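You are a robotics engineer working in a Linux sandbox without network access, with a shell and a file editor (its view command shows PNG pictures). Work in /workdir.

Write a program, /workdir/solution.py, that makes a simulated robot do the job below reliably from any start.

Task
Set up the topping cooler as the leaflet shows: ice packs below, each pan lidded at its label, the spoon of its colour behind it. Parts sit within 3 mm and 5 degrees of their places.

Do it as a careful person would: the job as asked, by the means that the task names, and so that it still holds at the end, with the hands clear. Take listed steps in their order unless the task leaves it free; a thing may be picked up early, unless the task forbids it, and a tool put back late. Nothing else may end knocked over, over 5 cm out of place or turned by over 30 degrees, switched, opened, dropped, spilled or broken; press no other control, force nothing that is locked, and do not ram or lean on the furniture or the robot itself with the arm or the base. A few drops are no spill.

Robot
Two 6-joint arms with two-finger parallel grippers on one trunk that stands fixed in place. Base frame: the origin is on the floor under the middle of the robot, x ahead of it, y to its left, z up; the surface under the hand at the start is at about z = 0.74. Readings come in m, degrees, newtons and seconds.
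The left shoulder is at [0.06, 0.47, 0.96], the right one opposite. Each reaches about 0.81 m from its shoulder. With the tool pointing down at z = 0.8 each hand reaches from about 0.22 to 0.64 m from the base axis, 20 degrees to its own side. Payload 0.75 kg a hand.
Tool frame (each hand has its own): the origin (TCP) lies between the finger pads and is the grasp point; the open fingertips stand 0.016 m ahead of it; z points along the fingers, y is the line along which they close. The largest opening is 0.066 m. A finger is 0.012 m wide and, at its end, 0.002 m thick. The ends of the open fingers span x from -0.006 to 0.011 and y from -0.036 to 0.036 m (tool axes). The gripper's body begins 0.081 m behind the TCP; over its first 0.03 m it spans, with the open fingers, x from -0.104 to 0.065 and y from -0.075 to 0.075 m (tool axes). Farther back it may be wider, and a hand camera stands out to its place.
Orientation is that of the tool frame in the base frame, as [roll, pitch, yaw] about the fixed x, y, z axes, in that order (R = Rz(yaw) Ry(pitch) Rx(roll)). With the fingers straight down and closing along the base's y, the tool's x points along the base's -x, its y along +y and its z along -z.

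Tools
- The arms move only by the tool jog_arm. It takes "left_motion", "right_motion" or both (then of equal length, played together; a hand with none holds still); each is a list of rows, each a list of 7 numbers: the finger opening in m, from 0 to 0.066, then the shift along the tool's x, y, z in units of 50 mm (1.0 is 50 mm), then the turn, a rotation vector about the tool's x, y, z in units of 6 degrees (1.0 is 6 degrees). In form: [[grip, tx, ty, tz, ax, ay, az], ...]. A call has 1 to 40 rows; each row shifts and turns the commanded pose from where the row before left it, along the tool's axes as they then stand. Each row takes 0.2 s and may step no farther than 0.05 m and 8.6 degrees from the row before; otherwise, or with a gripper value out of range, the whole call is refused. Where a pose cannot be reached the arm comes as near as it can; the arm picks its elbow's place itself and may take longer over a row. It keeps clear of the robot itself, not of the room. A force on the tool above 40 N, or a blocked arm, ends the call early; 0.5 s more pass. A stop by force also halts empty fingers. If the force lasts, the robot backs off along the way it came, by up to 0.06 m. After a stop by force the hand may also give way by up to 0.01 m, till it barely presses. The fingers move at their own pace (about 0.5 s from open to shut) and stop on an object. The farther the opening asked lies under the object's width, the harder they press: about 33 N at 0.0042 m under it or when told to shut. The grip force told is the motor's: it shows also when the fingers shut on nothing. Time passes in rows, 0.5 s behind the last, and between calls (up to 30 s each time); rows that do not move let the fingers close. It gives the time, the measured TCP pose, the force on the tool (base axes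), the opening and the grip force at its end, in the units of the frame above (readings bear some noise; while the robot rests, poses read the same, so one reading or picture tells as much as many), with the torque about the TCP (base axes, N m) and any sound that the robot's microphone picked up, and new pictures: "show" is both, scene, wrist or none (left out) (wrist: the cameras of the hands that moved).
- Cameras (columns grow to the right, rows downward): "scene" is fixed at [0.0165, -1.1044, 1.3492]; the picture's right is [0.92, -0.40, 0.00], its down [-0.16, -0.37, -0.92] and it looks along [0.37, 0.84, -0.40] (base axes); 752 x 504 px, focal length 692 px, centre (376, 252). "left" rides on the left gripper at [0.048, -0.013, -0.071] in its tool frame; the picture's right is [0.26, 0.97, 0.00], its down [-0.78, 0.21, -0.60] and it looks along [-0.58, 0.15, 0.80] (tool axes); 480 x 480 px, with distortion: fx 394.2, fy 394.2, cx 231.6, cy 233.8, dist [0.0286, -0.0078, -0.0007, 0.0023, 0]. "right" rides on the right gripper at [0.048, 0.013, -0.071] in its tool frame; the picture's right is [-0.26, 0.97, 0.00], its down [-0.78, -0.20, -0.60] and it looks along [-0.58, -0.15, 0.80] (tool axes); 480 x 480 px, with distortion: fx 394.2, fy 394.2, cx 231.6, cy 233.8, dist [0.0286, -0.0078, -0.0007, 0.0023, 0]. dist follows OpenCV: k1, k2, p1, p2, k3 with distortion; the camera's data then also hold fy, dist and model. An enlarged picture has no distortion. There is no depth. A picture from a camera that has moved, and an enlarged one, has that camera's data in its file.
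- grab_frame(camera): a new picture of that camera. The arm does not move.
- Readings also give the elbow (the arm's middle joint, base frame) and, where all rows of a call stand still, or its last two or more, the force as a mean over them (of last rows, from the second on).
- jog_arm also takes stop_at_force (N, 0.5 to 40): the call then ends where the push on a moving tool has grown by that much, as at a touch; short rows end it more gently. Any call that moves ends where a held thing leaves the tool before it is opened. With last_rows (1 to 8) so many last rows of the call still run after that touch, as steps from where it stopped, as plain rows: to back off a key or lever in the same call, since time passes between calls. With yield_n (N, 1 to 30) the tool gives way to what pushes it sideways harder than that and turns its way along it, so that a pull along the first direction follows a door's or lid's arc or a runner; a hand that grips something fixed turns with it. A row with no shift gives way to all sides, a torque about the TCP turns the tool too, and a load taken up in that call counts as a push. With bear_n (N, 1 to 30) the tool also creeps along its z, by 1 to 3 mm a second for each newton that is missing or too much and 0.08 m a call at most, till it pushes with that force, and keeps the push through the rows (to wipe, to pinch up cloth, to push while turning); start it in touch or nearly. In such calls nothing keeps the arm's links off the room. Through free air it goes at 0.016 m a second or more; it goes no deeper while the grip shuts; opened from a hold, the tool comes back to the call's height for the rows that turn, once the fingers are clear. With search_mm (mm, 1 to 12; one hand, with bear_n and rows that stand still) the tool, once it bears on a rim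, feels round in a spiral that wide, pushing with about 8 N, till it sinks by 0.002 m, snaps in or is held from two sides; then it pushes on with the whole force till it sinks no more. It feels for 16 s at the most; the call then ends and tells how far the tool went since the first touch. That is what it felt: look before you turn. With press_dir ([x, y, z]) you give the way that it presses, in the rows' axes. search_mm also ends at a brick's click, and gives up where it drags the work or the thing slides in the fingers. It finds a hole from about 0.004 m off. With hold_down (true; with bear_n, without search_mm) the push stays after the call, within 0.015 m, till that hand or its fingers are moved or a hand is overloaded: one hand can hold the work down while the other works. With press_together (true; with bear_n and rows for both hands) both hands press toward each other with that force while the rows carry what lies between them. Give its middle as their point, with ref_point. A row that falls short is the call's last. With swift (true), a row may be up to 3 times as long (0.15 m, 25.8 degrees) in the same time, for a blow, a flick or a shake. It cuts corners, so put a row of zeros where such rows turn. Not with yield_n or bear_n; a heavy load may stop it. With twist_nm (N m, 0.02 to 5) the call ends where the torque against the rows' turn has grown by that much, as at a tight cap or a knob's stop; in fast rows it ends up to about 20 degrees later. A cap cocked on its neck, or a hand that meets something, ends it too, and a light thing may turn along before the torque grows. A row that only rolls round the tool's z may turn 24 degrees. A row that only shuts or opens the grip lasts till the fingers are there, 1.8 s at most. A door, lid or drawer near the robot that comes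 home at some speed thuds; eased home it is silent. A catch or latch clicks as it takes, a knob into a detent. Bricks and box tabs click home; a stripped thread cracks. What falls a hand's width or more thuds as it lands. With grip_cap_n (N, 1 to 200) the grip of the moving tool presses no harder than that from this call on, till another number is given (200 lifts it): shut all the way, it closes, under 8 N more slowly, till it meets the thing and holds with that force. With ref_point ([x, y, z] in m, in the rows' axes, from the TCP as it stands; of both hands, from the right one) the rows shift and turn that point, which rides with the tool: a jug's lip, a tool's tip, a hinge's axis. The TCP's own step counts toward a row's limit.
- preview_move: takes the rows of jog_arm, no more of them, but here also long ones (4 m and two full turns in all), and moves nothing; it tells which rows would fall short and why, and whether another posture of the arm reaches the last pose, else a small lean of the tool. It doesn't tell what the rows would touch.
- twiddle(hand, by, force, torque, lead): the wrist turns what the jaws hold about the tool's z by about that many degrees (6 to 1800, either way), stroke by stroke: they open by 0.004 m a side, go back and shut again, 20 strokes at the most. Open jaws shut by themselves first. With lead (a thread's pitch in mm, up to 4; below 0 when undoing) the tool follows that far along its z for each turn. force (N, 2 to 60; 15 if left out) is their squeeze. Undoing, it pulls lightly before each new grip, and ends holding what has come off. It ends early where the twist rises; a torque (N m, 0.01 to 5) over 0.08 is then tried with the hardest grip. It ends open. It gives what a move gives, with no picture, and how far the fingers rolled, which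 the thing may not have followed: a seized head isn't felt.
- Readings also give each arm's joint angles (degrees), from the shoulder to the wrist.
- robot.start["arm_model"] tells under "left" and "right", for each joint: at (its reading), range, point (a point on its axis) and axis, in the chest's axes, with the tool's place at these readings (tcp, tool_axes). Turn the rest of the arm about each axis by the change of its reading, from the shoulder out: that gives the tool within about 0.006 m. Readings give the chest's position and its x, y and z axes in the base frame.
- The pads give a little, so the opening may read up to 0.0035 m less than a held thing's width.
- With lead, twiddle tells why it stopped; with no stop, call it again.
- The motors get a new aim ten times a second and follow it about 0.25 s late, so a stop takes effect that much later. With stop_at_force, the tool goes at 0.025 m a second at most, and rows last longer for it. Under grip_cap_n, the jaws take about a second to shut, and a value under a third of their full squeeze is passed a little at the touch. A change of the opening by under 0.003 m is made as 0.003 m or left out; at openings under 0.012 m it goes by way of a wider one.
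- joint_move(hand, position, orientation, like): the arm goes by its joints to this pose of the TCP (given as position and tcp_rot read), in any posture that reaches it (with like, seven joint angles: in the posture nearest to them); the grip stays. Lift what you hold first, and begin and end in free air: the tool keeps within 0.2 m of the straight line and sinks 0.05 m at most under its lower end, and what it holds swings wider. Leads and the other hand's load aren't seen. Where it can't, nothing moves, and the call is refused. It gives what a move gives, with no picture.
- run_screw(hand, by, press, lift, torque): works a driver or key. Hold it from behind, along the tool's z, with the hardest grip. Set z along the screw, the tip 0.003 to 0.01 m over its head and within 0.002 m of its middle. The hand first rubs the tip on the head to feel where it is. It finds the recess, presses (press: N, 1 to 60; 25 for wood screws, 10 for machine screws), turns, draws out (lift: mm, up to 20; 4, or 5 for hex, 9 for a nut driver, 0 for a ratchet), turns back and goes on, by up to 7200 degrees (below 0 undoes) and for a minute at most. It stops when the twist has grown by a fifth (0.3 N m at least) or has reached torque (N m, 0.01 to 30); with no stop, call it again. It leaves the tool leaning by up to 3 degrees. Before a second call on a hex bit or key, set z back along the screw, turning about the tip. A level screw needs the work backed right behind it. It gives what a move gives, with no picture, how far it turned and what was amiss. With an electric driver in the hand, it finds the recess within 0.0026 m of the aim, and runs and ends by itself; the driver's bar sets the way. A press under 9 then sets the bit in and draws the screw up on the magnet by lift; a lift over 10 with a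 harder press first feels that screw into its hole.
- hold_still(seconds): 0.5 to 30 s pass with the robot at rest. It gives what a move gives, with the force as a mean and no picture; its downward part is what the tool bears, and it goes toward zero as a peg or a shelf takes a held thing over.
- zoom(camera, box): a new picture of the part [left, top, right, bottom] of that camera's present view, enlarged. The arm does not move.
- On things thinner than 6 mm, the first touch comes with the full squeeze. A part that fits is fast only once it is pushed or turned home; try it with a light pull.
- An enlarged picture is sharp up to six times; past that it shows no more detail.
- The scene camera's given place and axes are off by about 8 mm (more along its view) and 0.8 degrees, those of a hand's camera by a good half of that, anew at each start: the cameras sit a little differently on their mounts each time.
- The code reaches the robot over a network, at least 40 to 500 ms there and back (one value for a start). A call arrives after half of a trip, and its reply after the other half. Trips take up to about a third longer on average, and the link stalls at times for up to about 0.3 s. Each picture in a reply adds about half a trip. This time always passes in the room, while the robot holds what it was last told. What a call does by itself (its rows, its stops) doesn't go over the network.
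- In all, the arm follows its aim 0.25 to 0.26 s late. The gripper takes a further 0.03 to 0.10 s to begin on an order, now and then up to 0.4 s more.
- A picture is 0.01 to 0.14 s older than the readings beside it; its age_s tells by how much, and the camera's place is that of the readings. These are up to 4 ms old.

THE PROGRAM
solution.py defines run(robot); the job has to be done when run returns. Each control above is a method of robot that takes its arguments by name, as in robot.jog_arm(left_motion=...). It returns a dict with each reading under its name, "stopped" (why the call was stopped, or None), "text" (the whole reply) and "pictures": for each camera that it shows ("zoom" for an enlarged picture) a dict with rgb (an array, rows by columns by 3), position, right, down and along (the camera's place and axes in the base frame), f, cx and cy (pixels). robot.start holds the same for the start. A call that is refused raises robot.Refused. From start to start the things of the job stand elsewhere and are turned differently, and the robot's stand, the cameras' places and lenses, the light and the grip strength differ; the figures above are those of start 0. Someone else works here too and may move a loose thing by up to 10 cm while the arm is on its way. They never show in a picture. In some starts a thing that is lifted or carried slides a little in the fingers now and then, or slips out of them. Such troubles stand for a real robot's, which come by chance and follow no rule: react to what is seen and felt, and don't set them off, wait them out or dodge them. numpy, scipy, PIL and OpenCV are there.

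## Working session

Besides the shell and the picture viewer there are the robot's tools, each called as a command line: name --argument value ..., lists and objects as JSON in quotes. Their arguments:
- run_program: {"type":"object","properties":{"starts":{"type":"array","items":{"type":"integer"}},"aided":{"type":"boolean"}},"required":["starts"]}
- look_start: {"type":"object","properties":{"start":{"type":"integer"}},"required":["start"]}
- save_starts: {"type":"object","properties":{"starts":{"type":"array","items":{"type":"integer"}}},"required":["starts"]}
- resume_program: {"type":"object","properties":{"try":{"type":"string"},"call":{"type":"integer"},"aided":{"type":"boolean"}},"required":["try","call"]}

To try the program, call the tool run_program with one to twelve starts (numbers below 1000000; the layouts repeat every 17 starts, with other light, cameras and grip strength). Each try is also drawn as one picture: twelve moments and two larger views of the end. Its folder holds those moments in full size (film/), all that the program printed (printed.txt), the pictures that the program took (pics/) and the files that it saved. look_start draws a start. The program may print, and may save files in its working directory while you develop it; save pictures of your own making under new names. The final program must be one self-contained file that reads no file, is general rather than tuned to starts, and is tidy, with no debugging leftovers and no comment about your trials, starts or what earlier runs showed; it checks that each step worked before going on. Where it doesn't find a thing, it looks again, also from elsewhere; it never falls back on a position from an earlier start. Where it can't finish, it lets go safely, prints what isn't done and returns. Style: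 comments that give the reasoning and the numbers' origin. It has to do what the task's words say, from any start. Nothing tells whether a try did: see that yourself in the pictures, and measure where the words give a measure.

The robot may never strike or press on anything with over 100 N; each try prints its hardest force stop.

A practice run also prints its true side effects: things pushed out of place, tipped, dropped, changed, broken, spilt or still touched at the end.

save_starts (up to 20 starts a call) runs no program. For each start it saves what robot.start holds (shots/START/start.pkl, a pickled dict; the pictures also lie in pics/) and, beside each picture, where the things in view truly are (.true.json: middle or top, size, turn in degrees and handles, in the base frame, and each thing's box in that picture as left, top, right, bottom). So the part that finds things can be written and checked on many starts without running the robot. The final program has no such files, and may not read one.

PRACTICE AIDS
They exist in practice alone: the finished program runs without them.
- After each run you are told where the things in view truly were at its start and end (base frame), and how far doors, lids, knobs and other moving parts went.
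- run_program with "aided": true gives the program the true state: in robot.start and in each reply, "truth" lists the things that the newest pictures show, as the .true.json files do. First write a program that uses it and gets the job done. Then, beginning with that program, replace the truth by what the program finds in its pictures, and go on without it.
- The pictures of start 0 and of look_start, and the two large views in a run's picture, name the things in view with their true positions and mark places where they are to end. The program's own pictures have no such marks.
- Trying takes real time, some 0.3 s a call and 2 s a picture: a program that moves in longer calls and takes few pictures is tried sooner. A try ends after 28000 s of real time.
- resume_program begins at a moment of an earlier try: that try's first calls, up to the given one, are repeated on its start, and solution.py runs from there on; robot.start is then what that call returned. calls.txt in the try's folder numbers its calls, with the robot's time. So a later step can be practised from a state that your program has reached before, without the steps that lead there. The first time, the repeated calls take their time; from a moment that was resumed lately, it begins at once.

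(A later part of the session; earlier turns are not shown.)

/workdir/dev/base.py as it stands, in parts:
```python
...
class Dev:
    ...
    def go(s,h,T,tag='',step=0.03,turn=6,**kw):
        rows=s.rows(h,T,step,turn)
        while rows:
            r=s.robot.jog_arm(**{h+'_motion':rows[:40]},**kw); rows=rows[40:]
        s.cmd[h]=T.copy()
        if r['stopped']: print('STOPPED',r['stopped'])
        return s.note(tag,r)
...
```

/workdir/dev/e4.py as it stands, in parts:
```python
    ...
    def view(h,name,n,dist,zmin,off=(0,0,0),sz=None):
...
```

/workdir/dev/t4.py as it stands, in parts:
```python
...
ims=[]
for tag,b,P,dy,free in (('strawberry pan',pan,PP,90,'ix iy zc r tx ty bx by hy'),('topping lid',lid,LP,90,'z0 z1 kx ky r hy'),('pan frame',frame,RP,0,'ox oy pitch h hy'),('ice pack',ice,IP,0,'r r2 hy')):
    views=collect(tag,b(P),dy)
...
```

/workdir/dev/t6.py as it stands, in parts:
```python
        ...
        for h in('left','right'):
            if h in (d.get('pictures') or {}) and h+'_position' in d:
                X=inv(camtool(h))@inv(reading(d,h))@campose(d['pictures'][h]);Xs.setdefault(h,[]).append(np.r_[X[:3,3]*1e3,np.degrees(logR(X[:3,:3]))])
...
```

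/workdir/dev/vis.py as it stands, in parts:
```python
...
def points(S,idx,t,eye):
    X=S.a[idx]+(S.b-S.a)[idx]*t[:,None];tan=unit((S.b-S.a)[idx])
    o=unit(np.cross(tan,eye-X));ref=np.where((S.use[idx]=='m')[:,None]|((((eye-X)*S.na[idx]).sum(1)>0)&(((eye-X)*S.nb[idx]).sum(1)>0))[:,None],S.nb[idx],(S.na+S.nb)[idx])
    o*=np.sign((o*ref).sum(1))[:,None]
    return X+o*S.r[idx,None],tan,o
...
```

View /workdir/dev/m1.png

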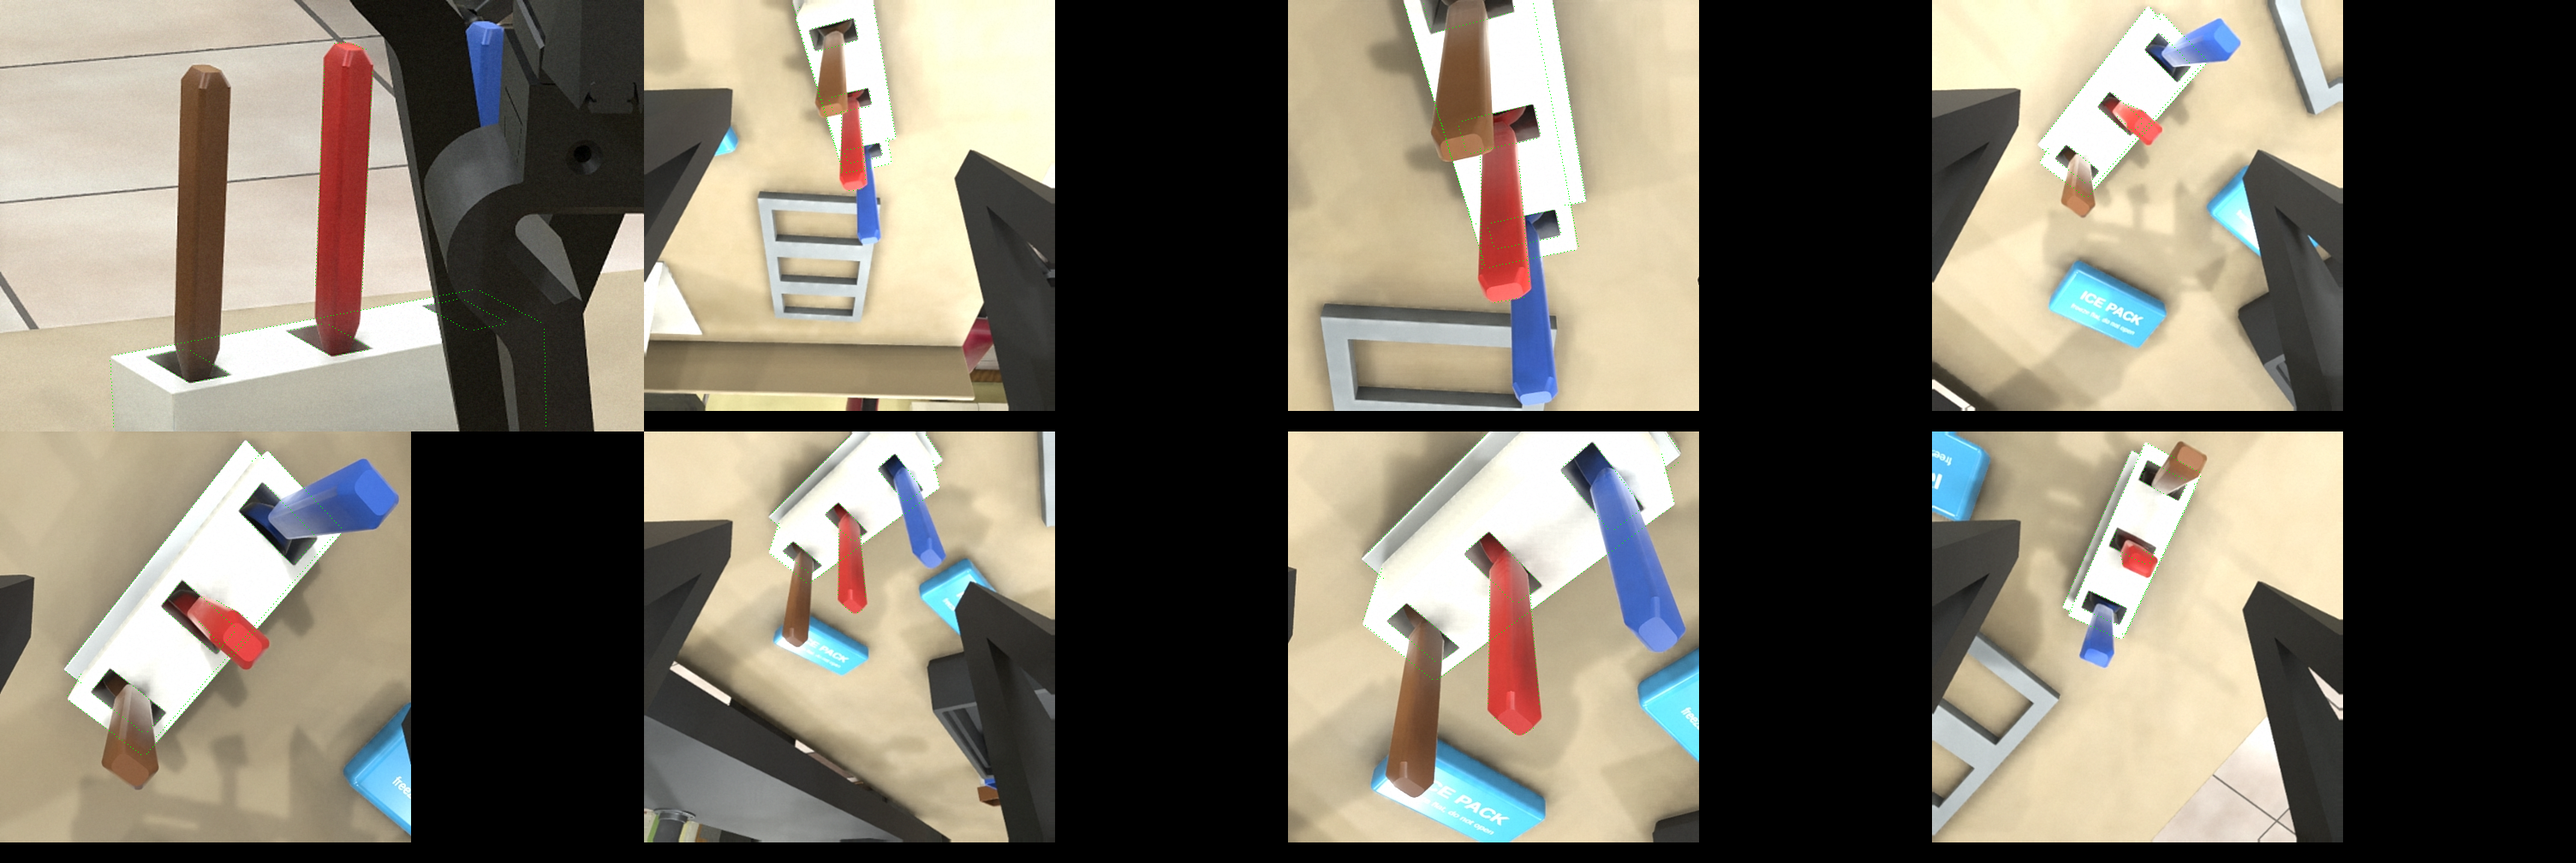

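```bash
mkdir -p /workdir/src; cd /workdir/src; cat > p1_geometry.py <<'E'
"""Sets up the topping cooler in the leaflet's order: ice packs, frame, pans, lids, spoons.

The joint readings are off by degrees, while the parts have about a millimetre of play.  So the
program first calibrates both arms on the cooler, and from then on measures every part by fitting
its edges to the pictures: before it is taken, in the fingers, and after it is let go.  Neither arm
reaches all places; a part that has to change hands or grip is set down on a free spot in between.

Lengths are in m and angles in rad, except in the drawings of the parts and the hand (mm).  The
parts' sizes were measured with the cameras; the robot's are those of its description.
"""
import itertools
from collections import namedtuple

import cv2
import numpy as np
from scipy.linalg import block_diag
from scipy.spatial import cKDTree
from scipy.spatial.transform import Rotation

MM, DEG = 1e-3, np.pi / 180
TABLE = 0.74        # height of the counter
OPEN = 0.066        # widest opening of the fingers
UP = np.array([0.0, 0.0, 1.0])


class Trouble(Exception):
    """A step could not be done; the text says which."""


# ---------------------------------------------------------------------------- poses

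def pose(position=(0, 0, 0), rotation=np.eye(3)):
    T = np.eye(4)
    T[:3, :3], T[:3, 3] = rotation, position
    return T


def inv(T):
    return pose(-T[:3, :3].T @ T[:3, 3], T[:3, :3].T)


def apply(T, points):
    return np.asarray(points) @ T[:3, :3].T + T[:3, 3]


def unit(v):
    v = np.asarray(v, float)
    return v / np.maximum(np.linalg.norm(v, axis=-1, keepdims=True), 1e-12)


def rot(vector):
    return cv2.Rodrigues(np.asarray(vector, float))[0]


def rotvec(R):
    return Rotation.from_matrix(R).as_rotvec()


def rot_y(a):
    c, s = np.cos(a), np.sin(a)
    return np.array([[c, 0, s], [0, 1, 0], [-s, 0, c]])


def rot_z(a):
    c, s = np.cos(a), np.sin(a)
    return np.array([[c, -s, 0], [s, c, 0], [0, 0, 1]])


def twist(d):
    """The pose for a shift d[:3] and a turn d[3:]."""
    return pose(d[:3], rot(d[3:]))


def between(A, B):
    """Shift and turn from pose A to pose B, in the axes of A."""
    D = inv(A) @ B
    return np.r_[D[:3, 3], rotvec(D[:3, :3])]


def shifted(T, shift):
    return pose(T[:3, 3] + shift, T[:3, :3])


def on_table(x, y, yaw):
    return pose((x, y, TABLE), rot_z(yaw))


def lean(heading, tilt):
    """Tool axes with the fingers down, then leaning by tilt toward heading; they close level."""
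    return rot_z(heading) @ rot_y(-tilt) @ np.diag([-1.0, 1, -1])


def sigmas(mm, degrees):
    """Six standard deviations from mm and degrees (each one number or three)."""
    return np.r_[np.ones(3) * mm * MM, np.ones(3) * degrees * DEG]


def box_distance(points, boxes):
    """Signed distance of each point from the nearest of the boxes [[low, high], ...]."""
    d = np.abs(points[:, None] - boxes.mean(1)) - (boxes[:, 1] - boxes[:, 0]) / 2
    return (np.linalg.norm(np.maximum(d, 0), axis=2) + np.minimum(d.max(2), 0)).min(1)


def behind_boxes(points, eye, boxes, grow):
    """Which points are hidden from the eye by the boxes, each grown by that much."""
    boxes = boxes[((boxes[:, 1] - boxes[:, 0]) > -2 * grow).all(1)]
    ray = (eye - points)[:, None]
    ray[np.abs(ray) < 1e-9] = 1e-9
    a, b = (boxes[:, 0] - grow - points[:, None]) / ray, (boxes[:, 1] + grow - points[:, None]) / ray
    enter, leave = np.minimum(a, b).max(2), np.maximum(a, b).min(2)
    return ((enter < leave) & (leave > 0) & (enter < 1)).any(1)


def corners(low, high):
    return np.array(list(itertools.product(*zip(low, high))), float).reshape(2, 2, 2, 3)


def skin(block, spacing):
    """Points on the faces of a block that is given by its 2 x 2 x 2 corners."""
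    counts = [int(np.linalg.norm(np.diff(block, axis=k), axis=-1).max() / spacing) + 2 for k in range(3)]
    t = np.stack(np.meshgrid(*[np.linspace(0, 1, n) for n in counts]), -1).reshape(-1, 3)
    t = t[((t == 0) | (t == 1)).any(1)]
    w = np.stack([1 - t, t], -1)
    return np.einsum('ni,nj,nk,ijkx->nx', w[:, 0], w[:, 1], w[:, 2], block)


E
cat > p2_shapes.py <<'E'
# ---------------------------------------------------------------------------- drawings of the parts

# How the colour just inside an edge differs from that just outside, as a direction in RGB.
ANY, LIGHT, DARK, PALE, CYAN = (0, 0, 0), (1, 1, 1), (-1, -1, -1), (0.2, 0.5, 1), (-1, 0.2, 0.6)
PITCH = 79          # mm from one label, pan or spoon slot to the next
WELL = -14          # mm from the cooler's middle to the middle of its well
SLOTS = 76          # mm from the cooler's middle back to the spoon slots
FLOOR, LEDGE, RIM = 12, 58, 72      # heights in the cooler, mm


class Shape:
    """A part's straight edges (for the cameras) and solid boxes (for hiding and for clearance).

    The origin is the middle of the part's underside.  Each edge has the normals of its two faces,
    and shows as 'outline', 'crease', 'both', or as a 'mark' painted on the first face.
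    """

    def __init__(self, roundness=0.4):
        self.roundness = roundness * MM     # how far the edges lie inside the boxes
        self.edges, self.boxes = [], []

    def edge(self, a, b, face, side, show='outline', radius=0, tint=ANY):
        self.edges.append((np.multiply(a, MM), np.multiply(b, MM), unit(face), unit(side),
                           show, radius * MM, unit(tint)))

    def ring(self, x, y, hx, hy, z, up=1, out=1, cut=1, sides='xXyY', slope=0, bevel=0, **kind):
        """Level edges of a rectangle, of a top or underside (up), of a block or a hole (out)."""
        for name in sides:
            s = 1 if name.isupper() else -1
            if name in 'xX':
                a, b, n = (x + s * hx, y - hy + cut, z), (x + s * hx, y + hy - cut, z), (s, 0, 0)
            else:
                a, b, n = (x - hx + cut, y + s * hy, z), (x + hx - cut, y + s * hy, z), (0, s, 0)
            n = np.multiply(n, out)
            self.edge(a, b, up * UP + bevel * n, n + slope * up * UP, **kind)

    def posts(self, x, y, hx, hy, low, high, radius=0, ends=(-1, 1), **kind):
        """Upright edges of a block."""
        for a, b in itertools.product(ends, (-1, 1)):
            foot = (x + a * (hx - radius), y + b * (hy - radius))
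            self.edge((*foot, low), (*foot, high), (a, 0, 0), (0, b, 0), radius=radius, **kind)

    def box(self, x, y, hx, hy, low, high):
        self.boxes.append(np.array([[x - hx, y - hy, low], [x + hx, y + hy, high]]) * MM)

    def done(self):
        self.a, self.b, self.face, self.side, self.show, self.radius, self.tint = map(np.array, zip(*self.edges))
        self.boxes = np.array(self.boxes).reshape(-1, 2, 3)
        if len(self.boxes):
            self.bounds = np.array([self.boxes[:, 0].min(0), self.boxes[:, 1].max(0)])
            self.middle = self.bounds.mean(0)
            self.size = np.linalg.norm(self.bounds[1] - self.bounds[0])
            self.corners = corners(*self.bounds).reshape(8, 3)
            self.skin = np.concatenate([skin(corners(*b), 14 * MM) for b in self.boxes])
        return self


def draw_cooler():
    """The labels face -x."""
    s = Shape()
    s.ring(WELL, 0, 76, 131, RIM, cut=8, sides='xyY', tint=DARK)
    s.ring(WELL, 0, 76, 131, RIM, cut=8, sides='xyY', show='crease', tint=LIGHT)
    s.ring(WELL, 0, 68, 123, RIM, out=-1, cut=6, tint=LIGHT)
    s.ring(WELL, 0, 66, 121, RIM - 2, out=-1, cut=6, show='crease', tint=LIGHT, bevel=1)
    s.ring(WELL, 0, 60, 115, LEDGE, out=-1, cut=8, show='both', tint=LIGHT)
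    s.ring(WELL, 0, 72.7, 127.7, 0, up=-1, cut=8, sides='xyY', slope=-0.3, tint=DARK)
    s.posts(WELL, 0, 76, 131, 12, 70, radius=6, tint=DARK)
    s.ring(SLOTS, 0, 14, 110, RIM, sides='XyY', cut=2, tint=DARK)
    s.posts(SLOTS, 0, 14, 110, 2, 70, ends=(1,), tint=DARK)
    for y in (-PITCH, 0, PITCH):
        s.ring(SLOTS, y, 6.6, 14.6, RIM, out=-1, show='both', tint=LIGHT)
        # A label is 70 x 35 with a white field of 66.5 x 14.4.
        for (w, h, tint), k in itertools.product(((35, 17.5, ANY), (33.2, 7.2, LIGHT)), (-1, 1)):
            x, z = -90.7, 44.8
            s.edge((x, y - w + 1, z + k * h), (x, y + w - 1, z + k * h), (-1, 0, 0), (0, 0, k), 'mark', tint=tint)
            s.edge((x, y + k * w, z - h + 1), (x, y + k * w, z + h - 1), (-1, 0, 0), (0, k, 0), 'mark', tint=tint)
    ribs = [(WELL + a * 31.5, b * 58, 3, 40) for a in (-1, 1) for b in (-1, 1)] + [(WELL, 0, 30, 4)]
    for x, y, hx, hy in ribs:
        s.ring(x, y, hx - 1.5, hy - 1.5, FLOOR + 6, slope=1, cut=0.5, tint=LIGHT)
        s.ring(x, y, hx, hy, FLOOR + 4, bevel=1, cut=0.5, show='both', tint=LIGHT)
        s.box(x, y, hx, hy, FLOOR, FLOOR + 6)
    for k in (-1, 1):
        s.box(WELL + k * 71.5, 0, 4.5, 131, 10, RIM)
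        s.box(WELL, k * 126.5, 76, 4.5, 10, RIM)
        s.box(WELL + k * 66.5, 0, 6.5, 128, 0, LEDGE)
        s.box(WELL, k * 121.5, 73, 6.5, 0, LEDGE)
    s.box(SLOTS, 0, 14, 110, 0, RIM)
    s.box(WELL, 0, 73, 128, 0, FLOOR)
    return s.done()


def draw_ice():
    s = Shape(roundness=2)
    s.ring(0, 0, 48.5, 23, 16, cut=2, radius=4, tint=CYAN)
    s.ring(0, 0, 48.5, 23, 4, up=-1, cut=2, radius=4, tint=CYAN)
    s.posts(0, 0, 52.5, 27, 4, 16, radius=5, tint=CYAN)
    s.box(0, 0, 52.5, 27, 0, 20)
    return s.done()


def draw_frame():
    s = Shape()
    s.ring(0, 0, 120, 65, 12, show='both')
    s.ring(0, 0, 120, 65, 0, up=-1)
    s.posts(0, 0, 120, 65, 1, 11)
    for x in (-PITCH, 0, PITCH):
        s.ring(x, 0, 25.4, 51.4, 12, out=-1, show='both')
        s.ring(x, 0, 25.4, 51.4, 0, up=-1, out=-1)
    for k in (-1, 1):
        s.box(0, k * 58.2, 120, 6.8, 0, 12)
        s.box(k * 112.2, 0, 7.8, 65, 0, 12)
        s.box(k * PITCH / 2, 0, 14.1, 65, 0, 12)
    return s.done()


def draw_pan():
    """A coloured collar, which rests on the frame, over a white tub."""
    s = Shape(roundness=1.6)
    s.ring(0, 0, 55, 29, 60, cut=5, show='both')
    s.ring(0, 0, 52.6, 27, 60, out=-1, cut=4, tint=LIGHT)
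    s.ring(0, 0, 55, 29, 34, up=-1, cut=5)
    s.posts(0, 0, 55, 29, 36, 58, radius=5)
    s.posts(0, 0, 50, 24, 12, 32, radius=3)
    s.ring(0, 0, 48, 22, 0, up=-1, slope=-0.3, cut=5, tint=LIGHT)
    s.box(0, 0, 55, 29, 34, 60)
    s.box(0, 0, 50, 24, 0, 36)
    return s.done()


def draw_lid():
    """A milky plate with a skirt below, which goes into the pan, and a white knob."""
    s = Shape(roundness=1.5)
    s.ring(0, 0, 55, 29, 10, cut=5, tint=PALE)
    s.ring(0, 0, 55, 29, 6, up=-1, cut=5, tint=PALE)
    s.ring(0, 0, 16, 7, 26, cut=3, show='both', tint=LIGHT)
    s.posts(0, 0, 16, 7, 11, 24, radius=3.5)
    s.ring(0, 0, 16, 7, 10, up=-1, cut=3)
    s.box(0, 0, 55, 29, 6, 10)
    s.box(0, 0, 50, 24, 0, 6)
    s.box(0, 0, 16, 7, 10, 26)
    return s.done()


def draw_spoon():
    """Standing on its bowl, which is wide along y; the handle is 10 x 12 with cut corners."""
    s = Shape(roundness=1.5)
    outline = [(5, 4.5), (3.5, 6), (-3.5, 6), (-5, 4.5), (-5, -4.5), (-3.5, -6), (3.5, -6), (5, -4.5)]
    for k, point in enumerate(outline):
        s.edge((*point, 58), (*point, 125), rot_z(k * np.pi / 4)[:, 0], rot_z((k + 1) * np.pi / 4)[:, 0])
    s.ring(0, 0, 3.4, 4.6, 130, slope=0.4)
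    s.box(0, 0, 5, 6, 36, 130)
    s.box(0, 0, 4, 13, 0, 36)
    return s.done()


def draw_stand():
    s = Shape()
    s.ring(0, 0, 60.2, 20.2, 50, tint=PALE)
    s.posts(0, 0, 60.2, 20.2, 7, 49, tint=PALE)
    s.ring(0, 0, 65, 28, 0, up=-1)
    s.ring(0, 0, 65, 28, 5)
    for x in (-45, 0, 45):
        s.ring(x, 0, 6.6, 14.4, 50, out=-1, show='both', tint=LIGHT)
    s.box(0, 0, 60, 20, 0, 50)
    s.box(0, 0, 65, 28, 0, 5)
    return s.done()


def draw_leaflet():
    """A board that faces -x and leans back; for clearance it is a flight of steps."""
    s = Shape(roundness=40)
    foot, top = np.array([-95.0, 0, 3]), np.array([88.0, 0, 265])
    slant, half = top - foot, np.array([0, 210, 0])
    face = np.cross(slant, half)
    s.edge(foot - half, foot + half, face, -slant, 'mark', tint=PALE)
    s.edge(top - half, top + half, face, slant, 'mark')
    for k in (-1, 1):
        s.edge(foot + k * half, top + k * half, face, k * half, 'mark', tint=PALE)
    for t in np.arange(12) / 12:
        x = foot[0] + t * slant[0]
        s.box((x + 97) / 2, 0, (97 - x) / 2, 210, 0, (t + 1 / 12) * top[2])
    return s.done()


def finger_point(side, opening, depth, across, outer):
    """A point (mm, tool axes) on a long edge of a finger, depth mm behind its tip.

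    The tips stand 16 mm ahead of the TCP.  The tapers are those of the fingers' outlines in the
    hand cameras.
    """
    width = 4.9 + depth * (0.228 if outer else 0.337)
    thickness = 2.55 + 0.365 * min(depth, 52) if outer else 0.089 * depth
    return np.array([2.25 + across * width, side * (opening / MM / 2 + 0.17 + thickness), 16 - depth])


def draw_fingers(opening):
    """The three edges of each finger that make its outline in its own hand's camera."""
    s = Shape()
    for side in (-1, 1):
        def at(*where):
            return finger_point(side, opening, *where)
        facing = (1, 0, -1)
        s.edge(at(2, -1, False), at(45, -1, False), facing, (0, -side, 0), 'mark', tint=DARK)
        s.edge(at(2, 1, True), at(28, 1, True), facing, (1, side, 1), 'mark', tint=DARK)
        s.edge(at(0, -0.8, False), at(0, 0.8, False), facing, (0, -side, 1), 'mark', tint=DARK)
    return s.done()


SHAPES = {'cooler': draw_cooler(), 'ice pack': draw_ice(), 'frame': draw_frame(), 'pan': draw_pan(),
          'lid': draw_lid(), 'spoon': draw_spoon(), 'stand': draw_stand(), 'leaflet': draw_leaflet()}


E
cat > p3_belief.py <<'E'
# ---------------------------------------------------------------------------- estimation

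class Unknown:
    """Six estimated numbers: a pose (corrected in its own axes) or six joint angles."""

    def __init__(self, value, index):
        self.value, self.index = value, index

    def plus(self, d):
        return self.value + d if self.value.ndim == 1 else self.value @ twist(d)


class Belief:
    """A Kalman filter over the arms' errors, the cameras' mounts and the things' poses."""

    # What is left of a picture's pose when all else is right: the readings' own unsteadiness.
    JITTER = np.diag(sigmas(0.12, 0.04) ** 2)

    def __init__(self):
        self.cov, self.unknowns = np.zeros((0, 0)), []

    def new(self, value, sigma):
        unknown = Unknown(value, np.arange(6) + len(self.cov))
        self.cov = block_diag(self.cov, np.diag(np.square(sigma)))
        self.unknowns.append(unknown)
        return unknown

    def forget(self, unknown, sigma, about=np.eye(4), keep=0.0):
        """Let an unknown change by sigma, keeping that share of what is known of it.

        For a pose, sigma holds in the axes and about the origin of the frame 'about'.
        """
        R, p = about[:3, :3], about[:3, 3]
        A = np.block([[R, np.cross(p, R.T).T], [np.zeros((3, 3)), R]])
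        self.cov[unknown.index] *= keep
        self.cov[:, unknown.index] *= keep
        self.cov[np.ix_(unknown.index, unknown.index)] += A @ np.diag(np.square(sigma)) @ A.T

    def linearise(self, model, unknowns):
        """The pose that model() gives, and how it changes with everything estimated."""
        M, J = model(), np.zeros((6, len(self.cov)))
        back = inv(M)
        for unknown in unknowns:
            saved = unknown.value
            for column, d in zip(unknown.index, np.eye(6) * 1e-5):
                unknown.value = unknown.plus(d)
                D = back @ model()
                J[:, column] = np.array([*D[:3, 3], D[2, 1], D[0, 2], D[1, 0]]) / 1e-5
                unknown.value = saved
        return M, J

    def expect(self, model, unknowns):
        M, J = self.linearise(model, unknowns)
        return M, J @ self.cov @ J.T + self.JITTER

    def fuse(self, model, unknowns, found, information):
        """Take in a fit.  It has weighed the expectation already, so the state is moved onto it."""
        saved = [u.value for u in self.unknowns]
        step = np.zeros(len(self.cov))
        for _ in range(3):
            M, J = self.linearise(model, unknowns)
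            PJ = self.cov @ J.T
            C = J @ PJ + self.JITTER
            step = PJ @ np.linalg.solve(C, between(M, found) + J @ step)
            for unknown, value in zip(self.unknowns, saved):
                unknown.value = value
                unknown.value = unknown.plus(step[unknown.index])
        self.cov -= PJ @ np.linalg.solve(np.eye(6) + information @ C, information) @ PJ.T
        self.cov = (self.cov + self.cov.T) / 2


E
cat > p4_vision.py <<'E'
# ---------------------------------------------------------------------------- pictures

Samples = namedtuple('Samples', 'edge point pixel normal tint')
Fit = namedtuple('Fit', 'pose information support count')


def camera_pose(picture):
    u, _, v = np.linalg.svd(np.c_[picture['right'], picture['down'], picture['along']])
    return pose(picture['position'], u @ v)


class View:
    """An undistorted picture, with the camera's name and both arms' readings at its time."""

    def __init__(self, picture, camera, readings):
        self.camera, self.readings = camera, readings
        rgb, self.f = picture['rgb'], picture['f']
        self.centre = np.array([picture['cx'], picture['cy']]) - 0.5    # given from the pixel's corner
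        self.size = np.array(rgb.shape[1::-1])
        if 'dist' in picture:
            ideal = np.array([[self.f, 0, self.centre[0]], [0, self.f, self.centre[1]], [0, 0, 1]])
            lens = ideal.copy()
            lens[1, 1] = picture.get('fy', self.f)
            maps = cv2.initUndistortRectifyMap(lens, np.array(picture['dist'], float), None, ideal,
                                               rgb.shape[1::-1], cv2.CV_32FC1)
            rgb = cv2.remap(rgb, *maps, cv2.INTER_CUBIC, borderMode=cv2.BORDER_REPLICATE)
        self.image = cv2.GaussianBlur(rgb.astype(np.float32), (0, 0), 0.7)
        # Most of any picture is plain surface, so the median slope is that of the grain.
        slope = np.linalg.norm(self.image[::3, 2:] - self.image[::3, :-2], axis=2) / 2
        self.grain = max(float(np.median(slope)), 0.6)

    def project(self, points):
        """Pixels of points that are given in the camera's axes."""
        return points[..., :2] / np.maximum(points[..., 2:], 1e-3) * self.f + self.centre

    def colours(self, pixels, image=None):
        pixels = pixels.astype(np.float32)
        return cv2.remap(self.image if image is None else image, pixels[..., 0], pixels[..., 1],
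                         cv2.INTER_LINEAR, borderMode=cv2.BORDER_REPLICATE)

    def inside(self, points, border=4):
        pixel = self.project(points)
        return (points[..., 2] > 0.02) & (pixel > border).all(-1) & (pixel < self.size - 1 - border).all(-1)


def edge_samples(shape, view, M, visible, spacing=7):
    """Points every few pixels along the edges that should show when the shape is at M in the camera."""
    eye = inv(M)[:3, 3]
    sight = unit(eye - (shape.a + shape.b) / 2)
    face, side = (sight * shape.face).sum(1), (sight * shape.side).sum(1)
    outline, crease = (face > 0) != (side > 0), (face > 0.1) & (side > 0.1)
    shows = np.select([shape.show == 'mark', shape.show == 'outline', shape.show == 'crease'],
                      [face > 0.15, outline, crease], outline | crease)
    length = np.linalg.norm(view.project(apply(M, shape.a)) - view.project(apply(M, shape.b)), axis=1)
    counts = np.where(shows, np.clip(length / spacing, 1, 80), 0).astype(int)
    edge = np.repeat(np.arange(len(counts)), counts)
    t = np.concatenate([(np.arange(n) + 0.5) / max(n, 1) for n in counts])
    run = (shape.b - shape.a)[edge]
    point = shape.a[edge] + run * t[:, None]
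    # Outward, as the camera sees it: a rounded edge shows one radius that way from its axis.
    outward = unit(np.cross(run, eye - point))
    flat = ((shape.show == 'mark') | ~outline)[:, None]
    outward *= np.sign((outward * np.where(flat, shape.side, shape.face + shape.side)[edge]).sum(1))[:, None]
    point = point + outward * shape.radius[edge, None]
    keep = view.inside(apply(M, point)) & ~behind_boxes(point, eye, shape.boxes, -shape.roundness)
    keep[keep] = visible(apply(M, point[keep]))
    edge, point, run, outward = edge[keep], point[keep], run[keep], outward[keep]
    pixel = view.project(apply(M, point))
    normal = unit(view.project(apply(M, point + unit(run) * MM)) - pixel)[:, ::-1] * (-1, 1)
    normal *= np.sign(((view.project(apply(M, point + outward * MM)) - pixel) * normal).sum(1))[:, None]
    return Samples(edge, point, pixel, normal, shape.tint[edge])


def edge_jacobian(view, M, samples):
    """How far each sample moves across its edge, in pixels, as the shape shifts and turns."""
    p, n = apply(M, samples.point), samples.normal
    g = (np.c_[n, -(n * p[:, :2]).sum(1) / p[:, 2]] * view.f / p[:, 2:]) @ M[:3, :3]
    return np.c_[g, np.cross(samples.point, g)]


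def edge_peaks(view, samples, reach):
    """For each sample and each pixel within reach across its edge: how sure an edge is there
    (0 to 1), and its exact offset."""
    steps = np.arange(-reach - 2, reach + 3)
    line = samples.pixel[:, None] + steps[:, None] * samples.normal[:, None]
    along = (samples.normal[:, ::-1] * (1, -1))[:, None]
    profile = sum(view.colours(line + k * along) for k in (-2, 0, 2)) / 3
    drop = (profile[:, :-2] - profile[:, 2:]) / 2
    slope = np.where(samples.tint.any(1)[:, None], np.maximum((drop * samples.tint[:, None]).sum(2), 0),
                     np.linalg.norm(drop, axis=2))
    before, here, after = slope[:, :-2], slope[:, 1:-1], slope[:, 2:]
    excess = np.maximum(here - 1.3 * view.grain, 0) * ((here >= before) & (here > after))
    exact = steps[2:-2] + np.clip((before - after) / 2 / np.minimum(before - 2 * here + after, -1e-6), -1, 1)
    return excess / (excess + 3 + 2 * view.grain), exact


def search_edges(shape, view, M, cov, visible):
    """The pose within the expected scatter at which most of the shape's edges meet edges.

    Parts have parallel edges a few mm apart, which trap a plain descent.  So a crowd of guesses
    climbs on the edge evidence, first smeared widely, then ever less.
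    """
    samples = edge_samples(shape, view, M, visible, spacing=11)
    if len(samples.edge) < 8:
        return M, 0
    J = edge_jacobian(view, M, samples)
    scatter = np.sqrt(np.einsum('ij,jk,ik->i', J, cov, J).mean())
    if scatter < 0.9:
        return M, 0
    reach = int(min(4 * scatter + 4, 130))
    evidence = edge_peaks(view, samples, reach)[0].astype(np.float32)
    weight = np.bincount(samples.edge)[samples.edge] ** -0.5       # short edges count too
    weight /= weight.sum()
    rng, precision = np.random.default_rng(0), np.linalg.inv(cov)
    crowd = rng.standard_normal((1200, 6)) @ np.linalg.cholesky(cov).T * rng.uniform(0.3, 1.5, (1200, 1))
    for smear in np.geomspace(max(scatter / 3, 1.3), 1.2, 4):
        field = evidence.copy()
        for k in range(1, min(int(2.5 * smear) + 1, reach)):
            faded = evidence * np.exp(-0.5 * (k / smear) ** 2)
            field[:, k:] = np.maximum(field[:, k:], faded[:, :-k])
            field[:, :-k] = np.maximum(field[:, :-k], faded[:, k:])
        field[:, [0, -1]] = 0

        def score(guesses):
            column = np.clip(guesses @ J.T + reach + 0.5, 0, 2 * reach).astype(int)
            unlikely = np.einsum('ij,jk,ik->i', guesses, precision, guesses)
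            return field[np.arange(len(J)), column] @ weight - 0.002 * unlikely

        stride = np.linalg.cholesky(np.linalg.inv(precision * 4 + (J.T * weight) @ J / smear ** 2))
        scores = score(crowd)
        for _ in range(6):
            trial = crowd + rng.standard_normal(crowd.shape) @ stride.T * rng.uniform(0.1, 0.9, (len(crowd), 1))
            trial_scores = score(trial)
            crowd = np.where((trial_scores > scores)[:, None], trial, crowd)
            scores = np.maximum(scores, trial_scores)
        best = np.argsort(-scores)[:len(crowd) // 3]
        crowd = np.tile(crowd[best], (2, 1))
    return M @ twist(crowd[0]), np.abs(J @ crowd[0]).max()


def fit_edges(shape, view, expected, cov, visible):
    """Fit a shape's pose in the camera to the picture; None if too little of it shows."""
    M, moved = search_edges(shape, view, expected, cov, visible)
    if moved > 15:      # the search is linear in the pose, so a long way needs a second go
        M = search_edges(shape, view, M, cov / 6, visible)[0]
    precision = np.linalg.inv(cov)
    for reach in (4, 3, 2):
        samples = edge_samples(shape, view, M, visible)
        if len(samples.edge) < 12:
            return None
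        evidence, exact = edge_peaks(view, samples, reach)
        pick = np.arange(len(evidence)), (evidence * np.exp(-(exact / reach) ** 2)).argmax(1)
        sure, offset = evidence[pick], exact[pick]
        # An edge is good to 0.3 pixel and its drawing to 0.15 mm, for all its samples alike: it
        # tells a place and a direction, however long it is.
        noise = np.hypot(0.3, 0.15 * MM * view.f / apply(M, samples.point)[:, 2])
        count = np.bincount(samples.edge)[samples.edge]
        J, start, d = edge_jacobian(view, M, samples), between(expected, M), np.zeros(6)
        for _ in range(4):
            miss = offset - J @ d
            weight = sure * 2 / np.maximum(count, 4) / (noise ** 2 + miss ** 2)
            information = (J.T * weight) @ J
            d = np.linalg.solve(information + precision, J.T @ (weight * offset) - precision @ start)
        M = M @ twist(d)
    support = np.average(sure * (np.abs(miss) < 0.6 + noise), weights=count ** -0.5)
    return Fit(M, information, float(support), len(miss))


E
```

```text
(no output)
```

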